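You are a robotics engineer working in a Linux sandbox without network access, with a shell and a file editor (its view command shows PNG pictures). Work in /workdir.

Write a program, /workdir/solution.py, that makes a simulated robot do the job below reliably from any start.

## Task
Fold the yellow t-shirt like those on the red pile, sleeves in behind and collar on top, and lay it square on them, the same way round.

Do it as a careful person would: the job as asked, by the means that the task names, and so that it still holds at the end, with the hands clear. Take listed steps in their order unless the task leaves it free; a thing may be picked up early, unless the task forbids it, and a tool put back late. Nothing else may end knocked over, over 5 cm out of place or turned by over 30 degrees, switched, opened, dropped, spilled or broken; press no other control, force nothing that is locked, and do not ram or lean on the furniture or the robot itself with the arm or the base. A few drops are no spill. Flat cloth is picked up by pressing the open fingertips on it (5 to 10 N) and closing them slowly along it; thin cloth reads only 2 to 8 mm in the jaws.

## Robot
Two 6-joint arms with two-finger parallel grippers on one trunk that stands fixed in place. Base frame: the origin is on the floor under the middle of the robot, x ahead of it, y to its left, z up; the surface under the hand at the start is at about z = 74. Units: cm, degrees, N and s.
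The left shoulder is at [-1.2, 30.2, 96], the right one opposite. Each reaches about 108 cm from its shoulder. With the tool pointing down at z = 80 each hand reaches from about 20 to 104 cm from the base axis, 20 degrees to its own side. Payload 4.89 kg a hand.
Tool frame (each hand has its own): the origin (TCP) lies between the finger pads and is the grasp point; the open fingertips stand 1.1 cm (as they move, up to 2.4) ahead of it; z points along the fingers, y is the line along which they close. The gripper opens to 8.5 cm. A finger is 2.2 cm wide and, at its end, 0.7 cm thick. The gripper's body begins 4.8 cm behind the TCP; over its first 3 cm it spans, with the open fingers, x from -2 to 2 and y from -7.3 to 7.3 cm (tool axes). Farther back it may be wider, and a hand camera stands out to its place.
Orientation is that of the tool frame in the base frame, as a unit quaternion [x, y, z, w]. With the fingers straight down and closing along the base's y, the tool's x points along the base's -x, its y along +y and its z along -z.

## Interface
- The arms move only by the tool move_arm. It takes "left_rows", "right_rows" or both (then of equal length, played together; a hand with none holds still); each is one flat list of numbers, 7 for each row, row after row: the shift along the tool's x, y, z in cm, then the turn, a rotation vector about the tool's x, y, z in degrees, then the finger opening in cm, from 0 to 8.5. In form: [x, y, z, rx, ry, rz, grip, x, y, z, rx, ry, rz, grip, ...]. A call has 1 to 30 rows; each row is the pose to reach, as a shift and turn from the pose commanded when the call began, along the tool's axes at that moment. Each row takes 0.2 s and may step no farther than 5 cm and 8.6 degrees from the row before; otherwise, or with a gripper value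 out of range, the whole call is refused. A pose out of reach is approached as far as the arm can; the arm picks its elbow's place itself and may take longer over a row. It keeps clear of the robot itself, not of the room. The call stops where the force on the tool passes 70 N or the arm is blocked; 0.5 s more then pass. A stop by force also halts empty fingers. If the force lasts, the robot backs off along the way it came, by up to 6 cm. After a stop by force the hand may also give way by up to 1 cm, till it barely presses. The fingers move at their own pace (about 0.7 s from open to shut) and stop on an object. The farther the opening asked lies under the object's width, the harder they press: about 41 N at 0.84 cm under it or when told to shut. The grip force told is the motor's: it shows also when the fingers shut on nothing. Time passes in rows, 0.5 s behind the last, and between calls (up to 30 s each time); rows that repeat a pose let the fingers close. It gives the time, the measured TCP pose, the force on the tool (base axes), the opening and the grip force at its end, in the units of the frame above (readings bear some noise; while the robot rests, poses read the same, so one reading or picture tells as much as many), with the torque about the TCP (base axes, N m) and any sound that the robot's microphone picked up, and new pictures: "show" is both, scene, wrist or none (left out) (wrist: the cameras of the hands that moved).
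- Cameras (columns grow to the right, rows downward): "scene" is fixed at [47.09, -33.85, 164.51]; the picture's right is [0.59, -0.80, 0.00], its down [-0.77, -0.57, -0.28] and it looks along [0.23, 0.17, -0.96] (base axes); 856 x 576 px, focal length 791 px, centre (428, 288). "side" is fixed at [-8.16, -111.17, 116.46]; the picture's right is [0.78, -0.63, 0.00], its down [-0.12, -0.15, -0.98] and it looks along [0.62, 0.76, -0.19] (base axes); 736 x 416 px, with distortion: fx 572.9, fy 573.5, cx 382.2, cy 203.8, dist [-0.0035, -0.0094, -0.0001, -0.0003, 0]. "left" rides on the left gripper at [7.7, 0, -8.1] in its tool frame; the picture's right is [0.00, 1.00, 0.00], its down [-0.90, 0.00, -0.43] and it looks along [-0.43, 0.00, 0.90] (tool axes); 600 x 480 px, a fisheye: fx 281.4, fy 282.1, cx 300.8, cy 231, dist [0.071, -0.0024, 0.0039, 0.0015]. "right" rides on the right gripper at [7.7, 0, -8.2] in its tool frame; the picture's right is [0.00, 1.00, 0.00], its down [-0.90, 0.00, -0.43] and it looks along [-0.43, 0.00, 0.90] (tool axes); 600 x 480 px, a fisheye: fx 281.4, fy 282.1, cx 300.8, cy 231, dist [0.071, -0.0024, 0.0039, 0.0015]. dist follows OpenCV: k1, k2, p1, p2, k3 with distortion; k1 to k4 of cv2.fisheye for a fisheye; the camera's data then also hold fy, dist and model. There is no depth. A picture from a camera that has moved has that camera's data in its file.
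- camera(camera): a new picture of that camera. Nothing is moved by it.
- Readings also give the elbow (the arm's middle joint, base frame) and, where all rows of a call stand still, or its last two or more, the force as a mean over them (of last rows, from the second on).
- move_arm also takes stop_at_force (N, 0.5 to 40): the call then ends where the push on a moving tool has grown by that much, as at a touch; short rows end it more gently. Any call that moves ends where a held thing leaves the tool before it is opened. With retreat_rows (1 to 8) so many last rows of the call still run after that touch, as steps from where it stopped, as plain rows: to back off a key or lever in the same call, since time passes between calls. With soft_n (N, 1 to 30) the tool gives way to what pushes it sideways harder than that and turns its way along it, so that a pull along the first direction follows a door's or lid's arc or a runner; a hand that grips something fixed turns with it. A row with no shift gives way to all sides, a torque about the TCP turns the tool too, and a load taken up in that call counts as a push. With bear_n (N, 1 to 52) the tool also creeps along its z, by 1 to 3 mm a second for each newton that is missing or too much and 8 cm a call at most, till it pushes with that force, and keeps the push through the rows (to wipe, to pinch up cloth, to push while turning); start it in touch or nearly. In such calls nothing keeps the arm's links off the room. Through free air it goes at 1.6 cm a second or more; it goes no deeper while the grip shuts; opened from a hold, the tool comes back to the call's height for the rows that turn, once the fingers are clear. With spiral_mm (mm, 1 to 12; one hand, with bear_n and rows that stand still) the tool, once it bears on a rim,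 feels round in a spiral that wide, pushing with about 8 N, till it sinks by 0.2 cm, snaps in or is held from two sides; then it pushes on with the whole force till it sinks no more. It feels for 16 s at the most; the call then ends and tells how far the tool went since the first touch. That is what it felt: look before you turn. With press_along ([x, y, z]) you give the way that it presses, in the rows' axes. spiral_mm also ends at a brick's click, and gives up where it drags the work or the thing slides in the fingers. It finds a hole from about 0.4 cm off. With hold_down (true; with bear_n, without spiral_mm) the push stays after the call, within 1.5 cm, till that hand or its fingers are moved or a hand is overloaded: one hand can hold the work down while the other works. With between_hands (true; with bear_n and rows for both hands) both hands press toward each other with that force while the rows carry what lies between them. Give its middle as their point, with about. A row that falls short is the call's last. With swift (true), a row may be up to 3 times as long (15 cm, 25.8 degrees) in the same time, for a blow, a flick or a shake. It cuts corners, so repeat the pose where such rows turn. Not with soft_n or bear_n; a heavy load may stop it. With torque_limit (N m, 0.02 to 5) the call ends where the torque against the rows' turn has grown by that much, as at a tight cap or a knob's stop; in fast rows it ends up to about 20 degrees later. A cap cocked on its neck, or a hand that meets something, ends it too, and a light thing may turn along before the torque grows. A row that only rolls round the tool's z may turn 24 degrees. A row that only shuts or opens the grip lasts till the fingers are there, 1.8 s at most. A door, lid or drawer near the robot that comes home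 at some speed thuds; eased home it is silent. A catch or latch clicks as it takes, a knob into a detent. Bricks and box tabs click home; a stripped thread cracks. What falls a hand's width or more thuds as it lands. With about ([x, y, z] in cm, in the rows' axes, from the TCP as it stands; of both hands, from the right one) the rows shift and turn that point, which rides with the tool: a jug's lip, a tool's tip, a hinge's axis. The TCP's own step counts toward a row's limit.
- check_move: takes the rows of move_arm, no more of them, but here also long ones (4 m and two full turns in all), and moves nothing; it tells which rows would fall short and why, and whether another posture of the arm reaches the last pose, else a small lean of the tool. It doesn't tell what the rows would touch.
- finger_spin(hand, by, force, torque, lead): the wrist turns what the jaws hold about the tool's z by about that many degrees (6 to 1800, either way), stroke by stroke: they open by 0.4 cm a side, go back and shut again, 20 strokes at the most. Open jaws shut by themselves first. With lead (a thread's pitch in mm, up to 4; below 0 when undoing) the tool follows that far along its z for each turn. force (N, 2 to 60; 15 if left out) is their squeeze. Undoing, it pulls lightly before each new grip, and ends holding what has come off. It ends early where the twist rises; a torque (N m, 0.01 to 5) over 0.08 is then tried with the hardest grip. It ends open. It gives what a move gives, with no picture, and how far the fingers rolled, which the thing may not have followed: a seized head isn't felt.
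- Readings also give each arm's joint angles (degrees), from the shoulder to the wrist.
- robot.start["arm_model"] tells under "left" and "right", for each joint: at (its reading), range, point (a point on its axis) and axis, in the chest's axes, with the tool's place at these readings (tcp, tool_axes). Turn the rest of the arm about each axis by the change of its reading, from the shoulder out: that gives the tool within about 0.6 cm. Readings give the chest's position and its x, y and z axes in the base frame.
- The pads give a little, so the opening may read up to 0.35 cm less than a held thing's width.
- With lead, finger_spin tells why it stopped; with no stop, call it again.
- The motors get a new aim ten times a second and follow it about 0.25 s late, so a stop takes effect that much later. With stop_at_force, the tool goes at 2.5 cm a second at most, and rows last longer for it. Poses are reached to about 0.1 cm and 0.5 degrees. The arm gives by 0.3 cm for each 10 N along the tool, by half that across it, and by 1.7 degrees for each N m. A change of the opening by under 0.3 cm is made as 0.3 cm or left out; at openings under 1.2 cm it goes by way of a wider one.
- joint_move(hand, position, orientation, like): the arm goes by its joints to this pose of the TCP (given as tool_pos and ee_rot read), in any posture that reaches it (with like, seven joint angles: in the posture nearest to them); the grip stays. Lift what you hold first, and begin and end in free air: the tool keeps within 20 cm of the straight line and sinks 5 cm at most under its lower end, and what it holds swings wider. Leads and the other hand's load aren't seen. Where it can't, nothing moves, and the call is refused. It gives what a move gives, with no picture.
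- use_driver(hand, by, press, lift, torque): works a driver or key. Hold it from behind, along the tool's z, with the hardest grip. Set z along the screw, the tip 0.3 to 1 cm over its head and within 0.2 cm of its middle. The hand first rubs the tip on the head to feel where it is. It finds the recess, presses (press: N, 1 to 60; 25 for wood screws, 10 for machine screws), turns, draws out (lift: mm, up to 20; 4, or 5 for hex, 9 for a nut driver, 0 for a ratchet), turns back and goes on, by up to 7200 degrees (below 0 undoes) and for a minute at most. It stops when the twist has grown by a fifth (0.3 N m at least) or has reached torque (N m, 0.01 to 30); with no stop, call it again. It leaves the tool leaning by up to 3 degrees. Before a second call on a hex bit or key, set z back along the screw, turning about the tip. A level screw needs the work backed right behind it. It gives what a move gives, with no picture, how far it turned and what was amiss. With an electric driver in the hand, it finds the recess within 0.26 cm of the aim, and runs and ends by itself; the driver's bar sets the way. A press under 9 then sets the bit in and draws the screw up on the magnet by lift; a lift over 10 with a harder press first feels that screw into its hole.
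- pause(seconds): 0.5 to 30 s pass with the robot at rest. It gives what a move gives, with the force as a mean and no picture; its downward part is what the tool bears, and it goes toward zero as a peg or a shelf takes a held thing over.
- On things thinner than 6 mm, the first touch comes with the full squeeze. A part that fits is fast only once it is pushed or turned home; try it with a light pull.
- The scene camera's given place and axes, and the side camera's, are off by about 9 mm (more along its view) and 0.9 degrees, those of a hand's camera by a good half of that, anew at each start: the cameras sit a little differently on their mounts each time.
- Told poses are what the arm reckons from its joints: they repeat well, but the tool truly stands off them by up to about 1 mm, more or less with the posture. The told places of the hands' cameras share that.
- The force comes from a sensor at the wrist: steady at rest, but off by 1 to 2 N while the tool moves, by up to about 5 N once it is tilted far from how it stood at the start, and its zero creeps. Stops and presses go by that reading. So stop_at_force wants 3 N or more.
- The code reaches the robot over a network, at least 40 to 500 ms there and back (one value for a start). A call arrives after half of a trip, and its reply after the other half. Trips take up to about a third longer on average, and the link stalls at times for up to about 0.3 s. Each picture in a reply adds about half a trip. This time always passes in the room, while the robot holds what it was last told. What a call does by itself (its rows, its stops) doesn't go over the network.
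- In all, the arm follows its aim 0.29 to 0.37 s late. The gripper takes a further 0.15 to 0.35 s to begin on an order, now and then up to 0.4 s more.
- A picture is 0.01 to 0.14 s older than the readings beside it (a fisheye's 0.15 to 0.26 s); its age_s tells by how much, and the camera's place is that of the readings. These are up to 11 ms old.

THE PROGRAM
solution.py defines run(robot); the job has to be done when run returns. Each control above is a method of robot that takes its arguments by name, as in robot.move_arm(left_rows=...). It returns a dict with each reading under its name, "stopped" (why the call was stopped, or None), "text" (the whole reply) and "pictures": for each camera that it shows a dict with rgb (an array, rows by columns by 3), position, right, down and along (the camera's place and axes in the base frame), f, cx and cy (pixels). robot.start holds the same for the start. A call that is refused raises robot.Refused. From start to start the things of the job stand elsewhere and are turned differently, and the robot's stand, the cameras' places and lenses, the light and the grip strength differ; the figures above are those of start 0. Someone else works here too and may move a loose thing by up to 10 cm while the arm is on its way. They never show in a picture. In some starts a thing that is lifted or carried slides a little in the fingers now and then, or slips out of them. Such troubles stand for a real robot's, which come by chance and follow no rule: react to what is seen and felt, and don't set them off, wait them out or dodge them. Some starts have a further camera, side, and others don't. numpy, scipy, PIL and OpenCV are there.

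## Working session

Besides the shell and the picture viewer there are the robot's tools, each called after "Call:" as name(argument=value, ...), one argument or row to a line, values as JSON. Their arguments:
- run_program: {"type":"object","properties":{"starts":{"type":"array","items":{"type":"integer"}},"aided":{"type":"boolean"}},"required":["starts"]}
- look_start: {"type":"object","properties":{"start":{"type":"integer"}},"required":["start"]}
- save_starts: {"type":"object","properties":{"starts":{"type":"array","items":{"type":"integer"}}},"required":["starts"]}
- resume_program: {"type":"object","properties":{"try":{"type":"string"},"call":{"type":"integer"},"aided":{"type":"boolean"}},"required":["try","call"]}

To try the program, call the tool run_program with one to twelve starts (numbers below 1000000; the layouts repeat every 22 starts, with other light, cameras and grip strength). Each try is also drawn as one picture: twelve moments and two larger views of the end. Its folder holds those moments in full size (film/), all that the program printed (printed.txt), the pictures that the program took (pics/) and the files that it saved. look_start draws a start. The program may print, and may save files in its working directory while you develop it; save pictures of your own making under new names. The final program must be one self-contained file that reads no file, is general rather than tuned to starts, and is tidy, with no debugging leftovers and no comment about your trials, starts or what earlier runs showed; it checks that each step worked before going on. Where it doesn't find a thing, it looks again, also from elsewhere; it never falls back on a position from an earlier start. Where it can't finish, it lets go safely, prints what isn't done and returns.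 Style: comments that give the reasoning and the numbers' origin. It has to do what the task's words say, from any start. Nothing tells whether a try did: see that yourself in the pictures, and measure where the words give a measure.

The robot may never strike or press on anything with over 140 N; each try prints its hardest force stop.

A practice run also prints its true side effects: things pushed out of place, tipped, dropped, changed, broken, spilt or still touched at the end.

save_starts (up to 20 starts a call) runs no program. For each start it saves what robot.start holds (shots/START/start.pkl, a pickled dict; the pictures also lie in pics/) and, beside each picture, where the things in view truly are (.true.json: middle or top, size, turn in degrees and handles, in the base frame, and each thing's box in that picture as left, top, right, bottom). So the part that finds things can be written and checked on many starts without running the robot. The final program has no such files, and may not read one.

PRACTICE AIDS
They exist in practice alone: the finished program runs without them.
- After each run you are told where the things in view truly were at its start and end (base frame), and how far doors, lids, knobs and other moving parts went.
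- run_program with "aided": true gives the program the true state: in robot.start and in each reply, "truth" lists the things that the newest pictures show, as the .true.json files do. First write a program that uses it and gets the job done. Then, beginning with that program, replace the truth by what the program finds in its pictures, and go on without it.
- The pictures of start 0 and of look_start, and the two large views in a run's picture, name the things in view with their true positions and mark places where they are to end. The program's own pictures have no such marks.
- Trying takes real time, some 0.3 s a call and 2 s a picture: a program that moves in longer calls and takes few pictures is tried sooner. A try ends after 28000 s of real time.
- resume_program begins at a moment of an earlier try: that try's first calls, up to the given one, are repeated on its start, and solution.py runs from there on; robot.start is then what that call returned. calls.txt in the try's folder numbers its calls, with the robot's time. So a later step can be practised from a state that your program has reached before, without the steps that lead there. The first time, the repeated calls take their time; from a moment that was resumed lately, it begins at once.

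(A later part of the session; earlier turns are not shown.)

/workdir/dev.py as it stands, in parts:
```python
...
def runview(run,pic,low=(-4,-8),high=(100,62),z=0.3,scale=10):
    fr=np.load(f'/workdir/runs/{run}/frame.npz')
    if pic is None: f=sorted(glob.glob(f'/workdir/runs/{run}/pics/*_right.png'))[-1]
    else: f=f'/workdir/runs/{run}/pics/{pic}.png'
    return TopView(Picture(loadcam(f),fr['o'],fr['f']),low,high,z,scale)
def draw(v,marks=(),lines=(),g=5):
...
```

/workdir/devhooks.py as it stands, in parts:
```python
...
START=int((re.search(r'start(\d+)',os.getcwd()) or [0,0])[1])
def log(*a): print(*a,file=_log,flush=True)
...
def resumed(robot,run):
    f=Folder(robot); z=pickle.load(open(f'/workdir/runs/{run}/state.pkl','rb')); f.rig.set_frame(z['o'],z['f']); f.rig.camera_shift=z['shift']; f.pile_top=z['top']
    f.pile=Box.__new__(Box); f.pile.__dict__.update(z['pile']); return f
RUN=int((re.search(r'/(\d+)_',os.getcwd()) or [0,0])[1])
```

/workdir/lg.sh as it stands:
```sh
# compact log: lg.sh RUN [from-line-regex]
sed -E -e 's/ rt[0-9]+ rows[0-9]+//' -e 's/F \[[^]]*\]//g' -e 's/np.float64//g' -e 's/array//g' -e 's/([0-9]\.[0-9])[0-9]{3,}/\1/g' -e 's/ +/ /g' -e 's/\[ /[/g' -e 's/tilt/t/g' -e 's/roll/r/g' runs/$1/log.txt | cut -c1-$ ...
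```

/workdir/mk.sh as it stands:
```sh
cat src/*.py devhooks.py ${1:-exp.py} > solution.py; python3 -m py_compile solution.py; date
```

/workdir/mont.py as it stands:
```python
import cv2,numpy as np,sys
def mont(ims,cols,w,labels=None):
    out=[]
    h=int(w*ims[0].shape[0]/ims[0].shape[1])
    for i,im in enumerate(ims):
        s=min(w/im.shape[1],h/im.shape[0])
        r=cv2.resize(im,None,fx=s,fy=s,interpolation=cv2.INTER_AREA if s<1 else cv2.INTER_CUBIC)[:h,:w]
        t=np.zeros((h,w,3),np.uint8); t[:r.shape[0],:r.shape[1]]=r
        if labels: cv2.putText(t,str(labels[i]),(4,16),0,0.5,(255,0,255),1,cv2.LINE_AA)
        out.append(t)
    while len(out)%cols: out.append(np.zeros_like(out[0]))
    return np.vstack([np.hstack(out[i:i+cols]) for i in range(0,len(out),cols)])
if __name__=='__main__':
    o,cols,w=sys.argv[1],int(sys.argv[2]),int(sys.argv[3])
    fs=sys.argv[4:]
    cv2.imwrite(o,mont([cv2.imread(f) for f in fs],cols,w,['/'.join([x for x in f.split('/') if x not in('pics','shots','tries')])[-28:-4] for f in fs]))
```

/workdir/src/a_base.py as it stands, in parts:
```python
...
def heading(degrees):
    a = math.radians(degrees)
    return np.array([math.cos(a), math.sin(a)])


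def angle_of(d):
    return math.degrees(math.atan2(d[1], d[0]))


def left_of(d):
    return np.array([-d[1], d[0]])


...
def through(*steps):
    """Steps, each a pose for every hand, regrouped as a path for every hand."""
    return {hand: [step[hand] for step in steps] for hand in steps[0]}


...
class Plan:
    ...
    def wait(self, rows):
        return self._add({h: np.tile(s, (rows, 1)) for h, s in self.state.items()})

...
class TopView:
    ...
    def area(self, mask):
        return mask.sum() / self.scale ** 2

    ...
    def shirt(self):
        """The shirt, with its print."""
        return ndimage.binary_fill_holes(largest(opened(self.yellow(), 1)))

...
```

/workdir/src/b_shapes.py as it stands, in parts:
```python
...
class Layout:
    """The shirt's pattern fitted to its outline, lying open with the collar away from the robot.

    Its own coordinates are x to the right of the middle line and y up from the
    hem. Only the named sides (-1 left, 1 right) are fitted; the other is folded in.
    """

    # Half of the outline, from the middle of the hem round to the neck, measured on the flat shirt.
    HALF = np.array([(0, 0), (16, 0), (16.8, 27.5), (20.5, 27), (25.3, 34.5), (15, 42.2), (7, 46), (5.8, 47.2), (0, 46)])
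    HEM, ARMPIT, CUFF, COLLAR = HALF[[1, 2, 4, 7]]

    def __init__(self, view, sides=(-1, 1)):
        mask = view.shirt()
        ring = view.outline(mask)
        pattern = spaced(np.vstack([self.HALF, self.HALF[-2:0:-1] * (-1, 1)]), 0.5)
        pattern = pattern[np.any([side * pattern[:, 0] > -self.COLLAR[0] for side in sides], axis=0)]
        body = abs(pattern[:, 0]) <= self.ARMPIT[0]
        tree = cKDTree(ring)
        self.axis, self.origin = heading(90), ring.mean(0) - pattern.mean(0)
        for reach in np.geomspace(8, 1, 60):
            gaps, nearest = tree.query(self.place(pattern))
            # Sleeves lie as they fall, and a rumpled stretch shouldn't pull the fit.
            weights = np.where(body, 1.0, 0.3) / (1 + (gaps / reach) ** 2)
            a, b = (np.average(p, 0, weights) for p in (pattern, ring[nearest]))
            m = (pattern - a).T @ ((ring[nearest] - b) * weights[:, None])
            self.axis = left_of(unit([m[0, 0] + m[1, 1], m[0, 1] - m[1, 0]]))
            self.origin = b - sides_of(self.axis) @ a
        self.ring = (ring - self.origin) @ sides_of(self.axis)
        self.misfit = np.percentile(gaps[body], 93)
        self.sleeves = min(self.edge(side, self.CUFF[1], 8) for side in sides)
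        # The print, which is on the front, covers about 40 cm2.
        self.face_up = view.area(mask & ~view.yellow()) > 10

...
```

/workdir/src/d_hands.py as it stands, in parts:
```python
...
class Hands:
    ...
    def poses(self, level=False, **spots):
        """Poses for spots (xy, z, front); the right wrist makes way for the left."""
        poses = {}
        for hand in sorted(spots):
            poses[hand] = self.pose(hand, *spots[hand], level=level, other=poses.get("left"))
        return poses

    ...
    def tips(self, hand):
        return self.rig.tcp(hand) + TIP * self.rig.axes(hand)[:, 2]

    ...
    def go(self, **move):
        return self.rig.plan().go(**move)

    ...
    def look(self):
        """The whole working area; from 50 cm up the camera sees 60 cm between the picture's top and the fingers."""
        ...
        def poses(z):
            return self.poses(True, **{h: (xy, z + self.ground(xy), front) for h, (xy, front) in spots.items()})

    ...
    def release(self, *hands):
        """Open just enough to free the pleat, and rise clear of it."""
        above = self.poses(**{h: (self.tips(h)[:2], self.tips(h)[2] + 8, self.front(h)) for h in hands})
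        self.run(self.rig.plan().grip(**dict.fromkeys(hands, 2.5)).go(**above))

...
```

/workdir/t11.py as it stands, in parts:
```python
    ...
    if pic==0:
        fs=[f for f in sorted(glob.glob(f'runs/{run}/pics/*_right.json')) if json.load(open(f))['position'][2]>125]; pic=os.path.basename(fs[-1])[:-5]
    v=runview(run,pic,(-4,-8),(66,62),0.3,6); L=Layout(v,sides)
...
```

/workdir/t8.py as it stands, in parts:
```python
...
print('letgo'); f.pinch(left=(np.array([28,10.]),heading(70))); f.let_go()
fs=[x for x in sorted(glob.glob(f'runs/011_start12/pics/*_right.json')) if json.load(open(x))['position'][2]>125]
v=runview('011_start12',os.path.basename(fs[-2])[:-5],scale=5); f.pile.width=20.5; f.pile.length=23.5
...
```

View /workdir/v/a.png

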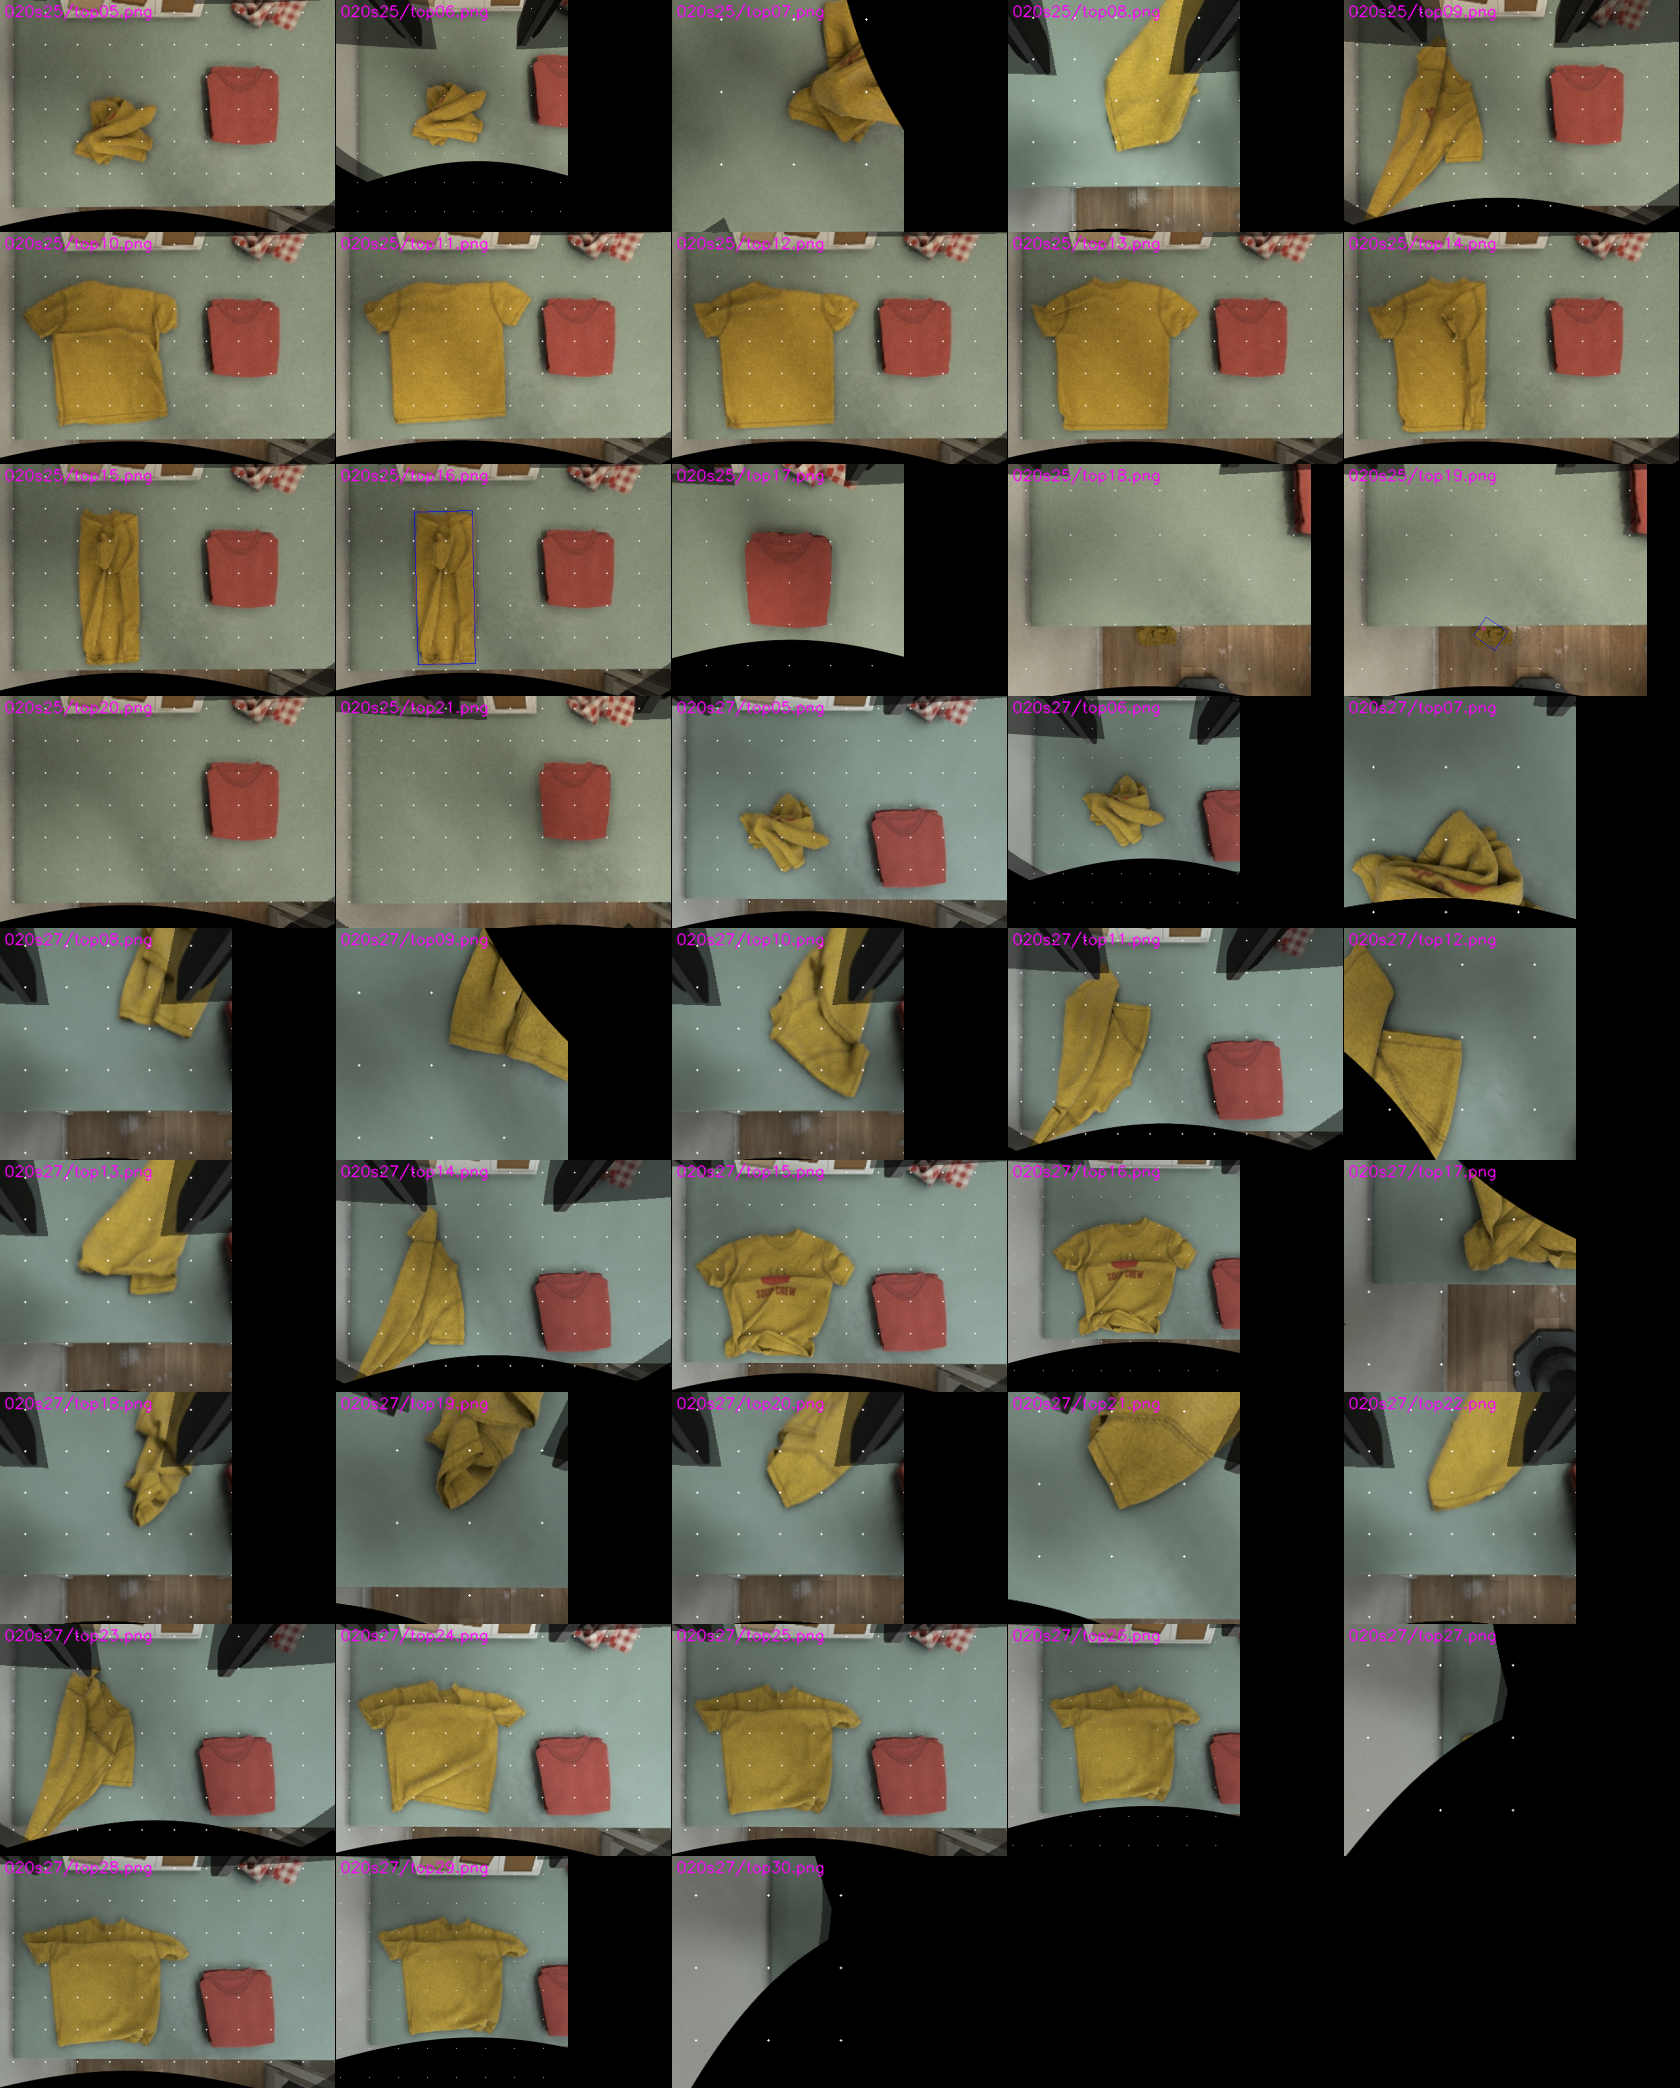

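```bash
cd /workdir; cat > ov.py <<'E'
"""ov.py COLS RUN:i,j,k ... : chosen overhead (z>125) pictures, negative indices allowed"""
from dev import *
import sys
ims=[];lab=[]; cols=int(sys.argv[1]); w=min(700,1680//cols); lo,hi=(-2,-6),(62,58)
for a in sys.argv[2:]:
    run,idx=a.split(':')
    fs=[x for x in sorted(glob.glob(f'runs/{run}/pics/*_right.json')) if 128<json.load(open(x))['position'][2]<137]
    for i in idx.split(','):
        try: p=os.path.basename(fs[int(i)])[:-5]
        except IndexError: continue
        ims.append(draw(runview(run,p,lo,hi,0.3,w/(hi[0]-lo[0])),g=10)); lab.append(run.replace('_start','s')+' '+p[:3])
cv2.imwrite('v/a.png',mont(ims,min(cols,len(ims)),w,lab))
E
python3 ov.py 3 020_start25:4,5,6 020_start32:1,2,3; cat runs/020_start25/calls.txt | cut -c1-60 | sed -n 18,60p | tr '\n' ';'; echo; cat runs/020_start32/calls.txt | cut -c1-60 | sed -n 18,40p | tr '\n' ';'
```

```text
18 64.1 s move_arm;19 72.4 s move_arm;20 76.2 s move_arm;21 80.4 s move_arm;22 83.4 s move_arm;23 88.9 s move_arm;24 94.3 s move_arm;25 97.3 s move_arm;26 102.5 s move_arm;27 104.4 s move_arm;28 108.0 s move_arm;29 118.0 s move_arm;30 123.3 s move_arm;31 126.4 s move_arm;32 131.8 s move_arm;33 133.6 s move_arm;34 137.2 s move_arm;35 147.4 s move_arm;36 152.6 s move_arm;37 155.8 s move_arm;38 160.8 s move_arm;39 163.0 s move_arm;40 166.6 s move_arm;41 176.9 s move_arm;42 182.1 s move_arm;43 185.2 s move_arm;44 190.9 s move_arm;45 193.7 s move_arm;46 197.3 s move_arm;47 203.4 s move_arm;48 206.8 s move_arm;49 208.8 s move_arm;50 212.0 s move_arm;51 222.4 s move_arm;52 226.0 s move_arm;53 227.9 s move_arm;54 231.1 s move_arm;55 241.2 s move_arm;56 244.4 s move_arm;57 249.1 s move_arm;58 251.1 s move_arm;59 255.1 s move_arm;60 257.8 s move_arm;
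18 62.0 s move_arm;19 66.1 s move_arm;20 69.9 s move_arm;21 74.1 s move_arm;22 77.1 s move_arm;23 82.5 s move_arm;24 87.8 s move_arm;25 91.1 s move_arm;26 96.3 s move_arm;27 98.4 s move_arm;28 102.0 s move_arm;29 107.7 s move_arm;30 111.1 s move_arm;31 113.1 s move_arm;32 116.2 s move_arm;33 126.5 s move_arm;34 130.4 s move_arm;35 133.2 s move_arm;36 136.4 s move_arm;37 142.3 s move_arm;38 145.3 s move_arm;39 150.0 s move_arm;40 152.0 s move_arm;
```

View /workdir/v/a.png

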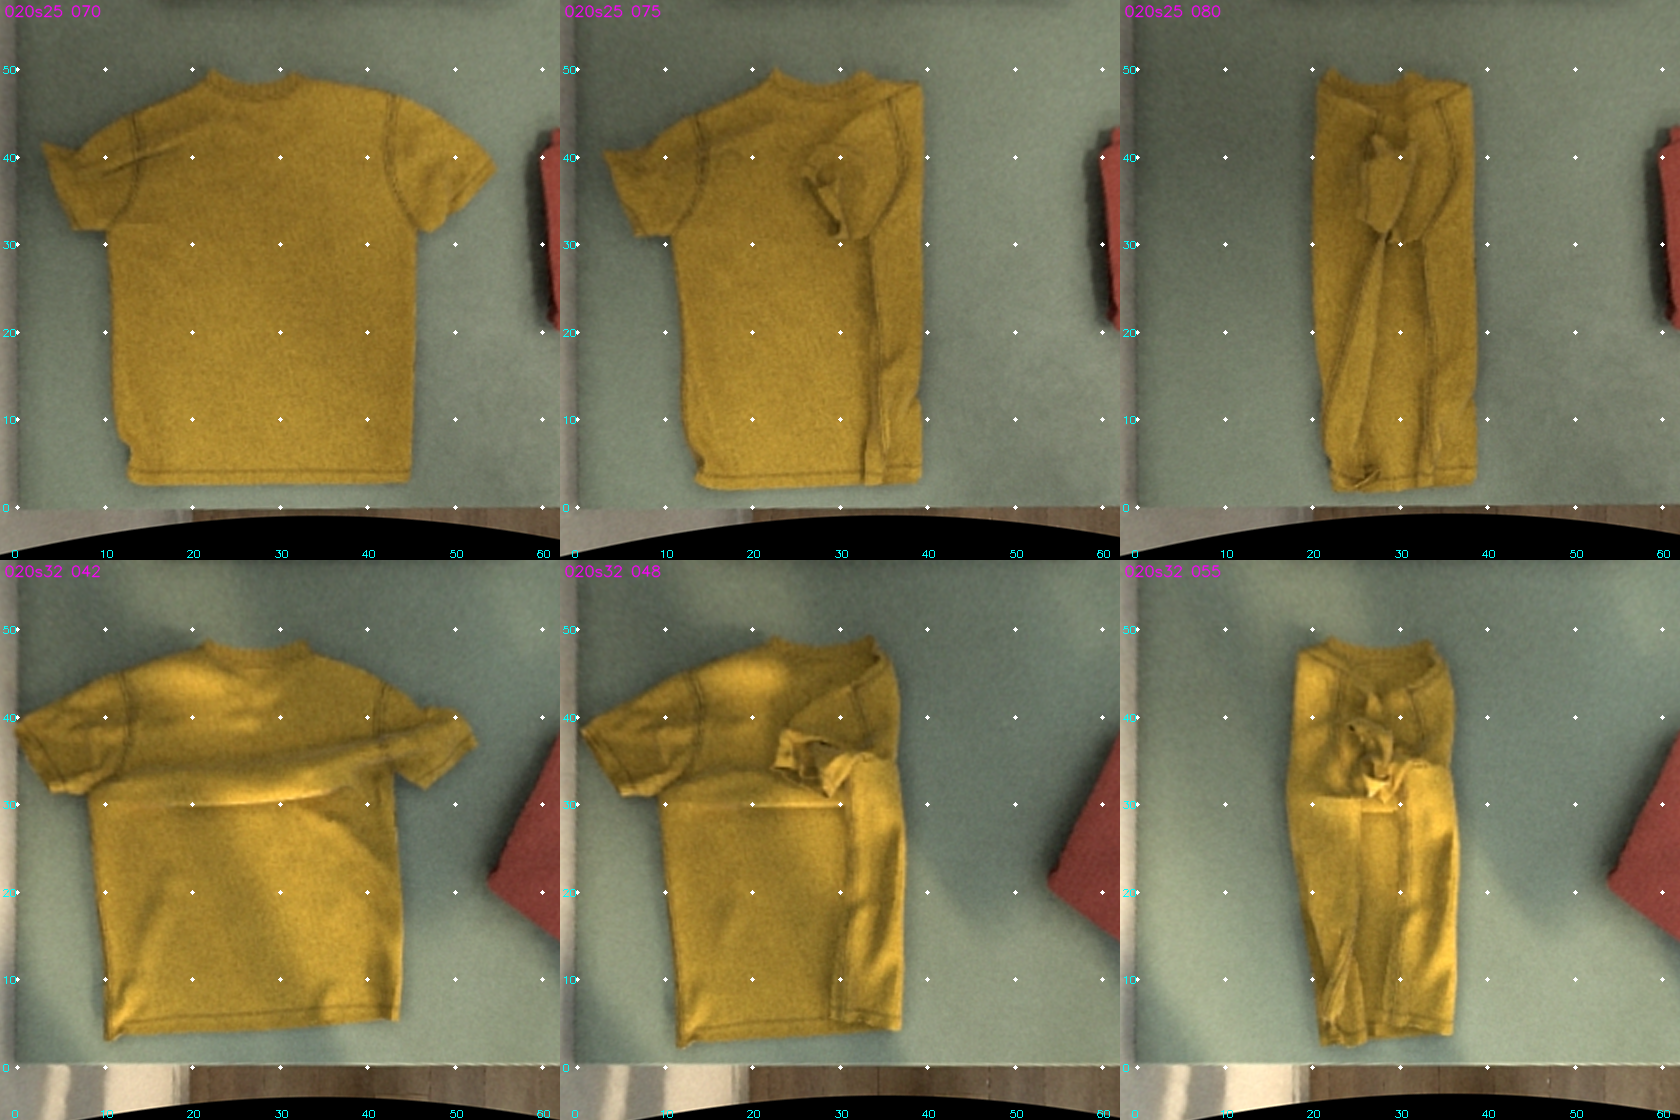

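```bash
cd /workdir; python3 - <<'E'
s=open('src/b_shapes.py').read()
s=s.replace("HALF = np.array([(0, 0), (16, 0), (16.8, 27.5), (20.5, 27), (25.3, 34.5), (15, 42.2), (7, 46), (5.8, 47.2), (0, 46)])",
"HALF = np.array([(0, 0), (16, 0), (17.3, 28.5), (19.8, 28.5), (25.6, 35.7), (14.8, 43.5), (6.4, 46), (5.3, 47.2), (0, 45.8)])")
s=s.replace('''            # Sleeves lie as they fall, and a rumpled stretch shouldn't pull the fit.
            weights = np.where(body, 1.0, 0.3) / (1 + (gaps / reach) ** 2)
''','''            weights = trust / (1 + (gaps / reach) ** 2)   # a rumpled stretch shouldn't pull the fit
''')
s=s.replace('''        tree = cKDTree(ring)
''','''        # Sleeves lie as they fall, while the collar has to end in the middle.
        trust = np.where(body, np.where(pattern[:, 1] > self.HALF[-1, 1] - 0.5, 5.0, 1.0), 0.1)
        tree = cKDTree(ring)
''')
open('src/b_shapes.py','w').write(s)
E
cat > exp.py <<'E'
TRIES=2
def lay(f,phi,v0,v1,u1,span=35.5,prof=((0.1,0.88),(0.5,0.52),(0.8,0.22)),u0=52,turn=0):
    p=math.radians(phi)
    Lh=40.3*math.cos(p)+34*math.sin(p); Lc=50*math.cos(p); d=Lc-Lh
    gap=math.sqrt(span**2-d**2)
    def both(s,zf,z0=2.5):
        u=u0+(u1-u0)*s; v=v0+(v1-v0)*s
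        w=heading(90+turn*s)
        c=np.array([u,v])+gap*w+left_of(w)*d*s+np.array([2*(1-s),0])
        return f.poses(left=((u,v),z0+zf*Lh),right=(c,z0+zf*Lc,heading(95)))
    mid=(f.tips('left')[0]+u0)/2
    f.run(f.go(**through(f.poses(left=((mid,7),26),right=((mid+6,36),30,heading(60))),both(0,1)),ease=5).wait(2),look=True)
    f.run(f.go(**through(*[both(*x) for x in prof],both(1,0)),ease=3))
    f.release('left','right')
    view=f.look(); layout=Layout(view)
    log("layout", layout.origin, angle_of(layout.axis), layout.misfit, layout.sleeves, layout.face_up, view.area(view.shirt()))
def run(robot):
    f=resumed(robot,f'020_start{START}')
    V={21:dict(phi=15,v0=12,v1=10,u1=8),22:dict(phi=15,v0=14,v1=7,u1=9,turn=6),23:dict(phi=25,v0=12,v1=11,u1=9,turn=8),24:dict(phi=5,v0=15,v1=5,u1=12)}
    try: lay(f,**V[21+(RUN-21)%4])
    except Trouble as e: print(e); log(e)
E
sh mk.sh
```

```text
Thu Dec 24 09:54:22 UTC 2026
```

Call:
resume_program(
  try="020_start25",
  call=23,
  aided=true,
)

```text
start 25: the program ran to its end; ended at 105 s after 4 calls; force stops 0; side effects: none; picture: runs/021_start25/film.png
truly, at the start (base frame, cm): yellow t-shirt middle [76.5, -38.4, 76.6], its own corners (two of the hem, then the upper outer ends) [[70.5, -38.6, 74.6], [74.6, -35.2, 74.2], [76.2, -41.9, 74.1], [81.6, -24.7, 74.7]], the middle of its top edge [81.6, -36.3, 74.2], 20% lying open; folded red t-shirt middle [54.9, -69.7, 77.1], turned -135.0 degrees; folded red t-shirt middle [55.0, -70.9, 75.0], turned -138.0 degrees
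truly, at the end (base frame, cm): yellow t-shirt middle [85.1, -39.0, 74.6], its own corners (two of the hem, then the upper outer ends) [[65.0, -27.4, 74.2], [83.9, -10.4, 74.8], [110.7, -33.7, 74.6], [72.2, -54.9, 74.6]], the middle of its top edge [96.0, -57.3, 74.4], 85% lying open
```

Call:
resume_program(
  try="020_start25",
  call=23,
  aided=true,
)

```text
start 25: the program ran to its end; ended at 105 s after 4 calls; force stops 0; side effects: none; picture: runs/022_start25/film.png
truly, at the start (base frame, cm): yellow t-shirt middle [76.5, -38.4, 76.6], its own corners (two of the hem, then the upper outer ends) [[70.5, -38.6, 74.6], [74.6, -35.2, 74.2], [76.2, -41.9, 74.1], [81.6, -24.7, 74.7]], the middle of its top edge [81.6, -36.3, 74.2], 20% lying open; folded red t-shirt middle [54.9, -69.7, 77.1], turned -135.0 degrees; folded red t-shirt middle [55.0, -70.9, 75.0], turned -138.0 degrees
truly, at the end (base frame, cm): yellow t-shirt middle [85.0, -37.2, 74.7], its own corners (two of the hem, then the upper outer ends) [[64.4, -27.9, 74.2], [80.5, -8.7, 74.8], [109.6, -28.8, 74.7], [73.2, -56.5, 74.4]], the middle of its top edge [98.1, -53.9, 74.7], 86% lying open
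```

Call:
resume_program(
  try="020_start25",
  call=23,
  aided=true,
)

```text
start 25: the program ran to its end; ended at 105 s after 4 calls; force stops 0; side effects: none; picture: runs/023_start25/film.png
truly, at the start (base frame, cm): yellow t-shirt middle [76.5, -38.4, 76.6], its own corners (two of the hem, then the upper outer ends) [[70.5, -38.6, 74.6], [74.6, -35.2, 74.2], [76.2, -41.9, 74.1], [81.6, -24.7, 74.7]], the middle of its top edge [81.6, -36.3, 74.2], 20% lying open; folded red t-shirt middle [54.9, -69.7, 77.1], turned -135.0 degrees; folded red t-shirt middle [55.0, -70.9, 75.0], turned -138.0 degrees
truly, at the end (base frame, cm): yellow t-shirt middle [83.8, -38.6, 74.7], its own corners (two of the hem, then the upper outer ends) [[65.5, -24.4, 74.2], [84.6, -11.1, 75.4], [109.4, -37.3, 75.9], [67.6, -50.1, 74.8]], the middle of its top edge [92.4, -58.1, 74.6], 79% lying open
```

Call:
resume_program(
  try="020_start25",
  call=23,
  aided=true,
)

```text
start 25: the program ran to its end; ended at 105 s after 4 calls; force stops 0; side effects: none; picture: runs/024_start25/film.png
truly, at the start (base frame, cm): yellow t-shirt middle [76.5, -38.4, 76.6], its own corners (two of the hem, then the upper outer ends) [[70.5, -38.6, 74.6], [74.6, -35.2, 74.2], [76.2, -41.9, 74.1], [81.6, -24.7, 74.7]], the middle of its top edge [81.6, -36.3, 74.2], 20% lying open; folded red t-shirt middle [54.9, -69.7, 77.1], turned -135.0 degrees; folded red t-shirt middle [55.0, -70.9, 75.0], turned -138.0 degrees
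truly, at the end (base frame, cm): yellow t-shirt middle [84.1, -38.1, 74.7], its own corners (two of the hem, then the upper outer ends) [[60.7, -30.1, 74.2], [76.8, -10.0, 74.7], [107.7, -27.2, 74.8], [76.8, -58.5, 74.6]], the middle of its top edge [98.5, -53.5, 74.6], 84% lying open
```

```bash
cd /workdir; for r in 021 022 023 024; do echo == $r; sh lg.sh ${r}_start25 150 | sed -n '1,2p;$p'; done; python3 ov.py 4 021_start25:-1 022_start25:-1 023_start25:-1 024_start25:-1
```

```text
== 021
t94.1 l [51.9 12. 51.1] t50 r17 w0.24 r [53.9 48. 50. ] t14 r-8 w0.28 
 SHORT right [54.2 46.9 53.4] [54.1 47.4 52.3] left joints allow a turn about the tool's z of: [190.0, -10.0] | right joints allow a turn about the to
layout [21.1 5.7] 77.3 3.7 22.6 False 1535.56
== 022
t94.2 l [52. 14. 51.2] t57 r21 w0.24 r [54. 50. 50.] t17 r-8 w0.28 
 SHORT right [54.3 48.8 53.4] [54.2 49.3 52.3] left joints allow a turn about the tool's z of: [190.0, -10.0] | right joints allow a turn about the to
layout [23.2 3.8] 84.6 3.3 23.5 False 1545.48
== 023
t94.3 l [51.9 12. 54.3] t57 r21 w0.24 r [53.9 47.5 46.9] t8 r-8 w0.28 
 SHORT right [54.2 46.7 50.4] [54.1 47.2 49.3] left joints allow a turn about the tool's z of: [190.0, -10.0] | right joints allow a turn about the to
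layout [20.3 4.7] 74.1 4.4 21.6 False 1441.0
== 024
t94.0 l [52. 15. 46.5] t53 r18 w0.24 r [53.9 50.4 51.6] t20 r-8 w0.28 
 SHORT right [54.3 49.1 54.9] [54.2 49.6 53.8] left joints allow a turn about the tool's z of: [190.0, -40.0] | right joints allow a turn about the to
layout [26.7 3.8] 90.0 2.7 22.5 False 1539.68
```

View /workdir/v/a.png

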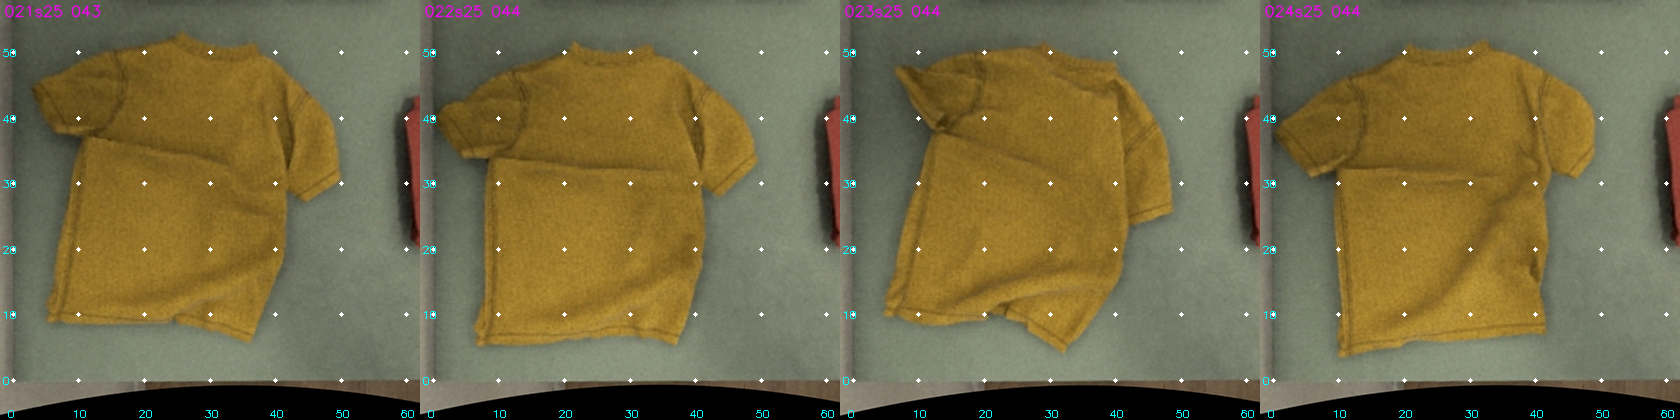

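```bash
cd /workdir; ls; wc -l src/*.py; cat mk.sh; cat exp.py; cat devhooks.py
```

```text
__pycache__
dev.py
devhooks.py
exp.py
exp_survey.py
fake.py
fv.py
kin.py
lg.sh
lib.py
mk.sh
mont.py
old
ov.py
pics
runs
rv.py
shots
solution.py
src
start0
t1.py
t10.py
t11.py
t2.py
t3.py
t4.py
t5.py
t6.py
t7.py
t8.py
t9.py
v
xlib.py
  403 src/a_base.py
  193 src/b_shapes.py
  235 src/d_hands.py
  160 src/e_spread.py
  166 src/f_fold.py
 1157 total
cat src/*.py devhooks.py ${1:-exp.py} > solution.py; python3 -m py_compile solution.py; date
TRIES=2
def lay(f,phi,v0,v1,u1,span=35.5,prof=((0.1,0.88),(0.5,0.52),(0.8,0.22)),u0=52,turn=0):
    p=math.radians(phi)
    Lh=40.3*math.cos(p)+34*math.sin(p); Lc=50*math.cos(p); d=Lc-Lh
    gap=math.sqrt(span**2-d**2)
    def both(s,zf,z0=2.5):
        u=u0+(u1-u0)*s; v=v0+(v1-v0)*s
        w=heading(90+turn*s)
        c=np.array([u,v])+gap*w+left_of(w)*d*s+np.array([2*(1-s),0])
        return f.poses(left=((u,v),z0+zf*Lh),right=(c,z0+zf*Lc,heading(95)))
    mid=(f.tips('left')[0]+u0)/2
    f.run(f.go(**through(f.poses(left=((mid,7),26),right=((mid+6,36),30,heading(60))),both(0,1)),ease=5).wait(2),look=True)
    f.run(f.go(**through(*[both(*x) for x in prof],both(1,0)),ease=3))
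    f.release('left','right')
    view=f.look(); layout=Layout(view)
    log("layout", layout.origin, angle_of(layout.axis), layout.misfit, layout.sleeves, layout.face_up, view.area(view.shirt()))
def run(robot):
    f=resumed(robot,f'020_start{START}')
    V={21:dict(phi=15,v0=12,v1=10,u1=8),22:dict(phi=15,v0=14,v1=7,u1=9,turn=6),23:dict(phi=25,v0=12,v1=11,u1=9,turn=8),24:dict(phi=5,v0=15,v1=5,u1=12)}
    try: lay(f,**V[21+(RUN-21)%4])
    except Trouble as e: print(e); log(e)
import os, time, re, pickle
_F=[]; _init=Hands.__init__
def _i(self,robot): _init(self,robot); _F.append(self)
Hands.__init__=_i
_t0=time.time(); _log=open('log.txt','a'); _n=[0]
np.set_printoptions(precision=1,suppress=True,linewidth=200)
START=int((re.search(r'start(\d+)',os.getcwd()) or [0,0])[1])
def log(*a): print(*a,file=_log,flush=True)
def note(rig,stopped,plan):
    o=['t%.1f rt%d rows%d'%(rig.now['time_s'],time.time()-_t0,sum(len(l['left']) for l in plan.legs))]
    for h in rig.arms:
        z=rig.axes(h)[:,2]
        o+=[h[0],rig.tcp(h)+TIP*z,'tilt%d roll%d w%.2f'%(math.degrees(math.acos(min(1,-z[2]))),rig.pose(h)[6],rig.width(h)),'F',rig.force(h)]
    log(*o,stopped or '')
    for h in plan.used:
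        if norm(plan.state[h][:3]-rig.tcp(h))>1: log('   SHORT',h,plan.state[h][:3],rig.tcp(h),' | '.join(l for l in rig.now['text'].split('\n') if not re.match(r'(time_s|left_|right_|chest|truth)',l))[:400])
    extra=[l for l in rig.now['text'].split('\n') if not re.match(r'(time_s|left|right|chest|truth)',l)]
    if extra and not stopped: log('   TEXT',' | '.join(extra)[:300])
    for t in rig.now.get('truth') or []:
        if 'yellow' in t['name']: log('   truth',*((np.array(t['own_corners']+[t['neck']])-rig.origin)@rig.frame),t['lies_open'],t['top_z'])
    if _F and rig.origin[2]:
        np.savez('frame.npz',o=rig.origin,f=rig.frame)
        f=_F[0]; pickle.dump(dict(o=rig.origin,f=rig.frame,shift=rig.camera_shift,top=f.pile_top,pile=f.pile and f.pile.__dict__),open('state.pkl','wb'))
def show(view,marks=(),lines=()):
    im=view.rgb.copy(); im[~view.seen]=im[~view.seen]//2
    for x in range(-10,110,10):
        for y in range(-10,70,10): cv2.circle(im,tuple(view.cells((x,y)).astype(int)),1,(255,255,255),-1)
    for m in marks: cv2.circle(im,tuple(view.cells(m).astype(int)),3,(255,0,255),1)
    for l in lines: cv2.polylines(im,[view.cells(l).astype(np.int32)],True,(0,0,255),1)
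    _n[0]+=1; cv2.imwrite('top%02d.png'%_n[0],im[::-1,:,::-1])

def resumed(robot,run):
    f=Folder(robot); z=pickle.load(open(f'/workdir/runs/{run}/state.pkl','rb')); f.rig.set_frame(z['o'],z['f']); f.rig.camera_shift=z['shift']; f.pile_top=z['top']
    f.pile=Box.__new__(Box); f.pile.__dict__.update(z['pile']); return f
RUN=int((re.search(r'/(\d+)_',os.getcwd()) or [0,0])[1])
```

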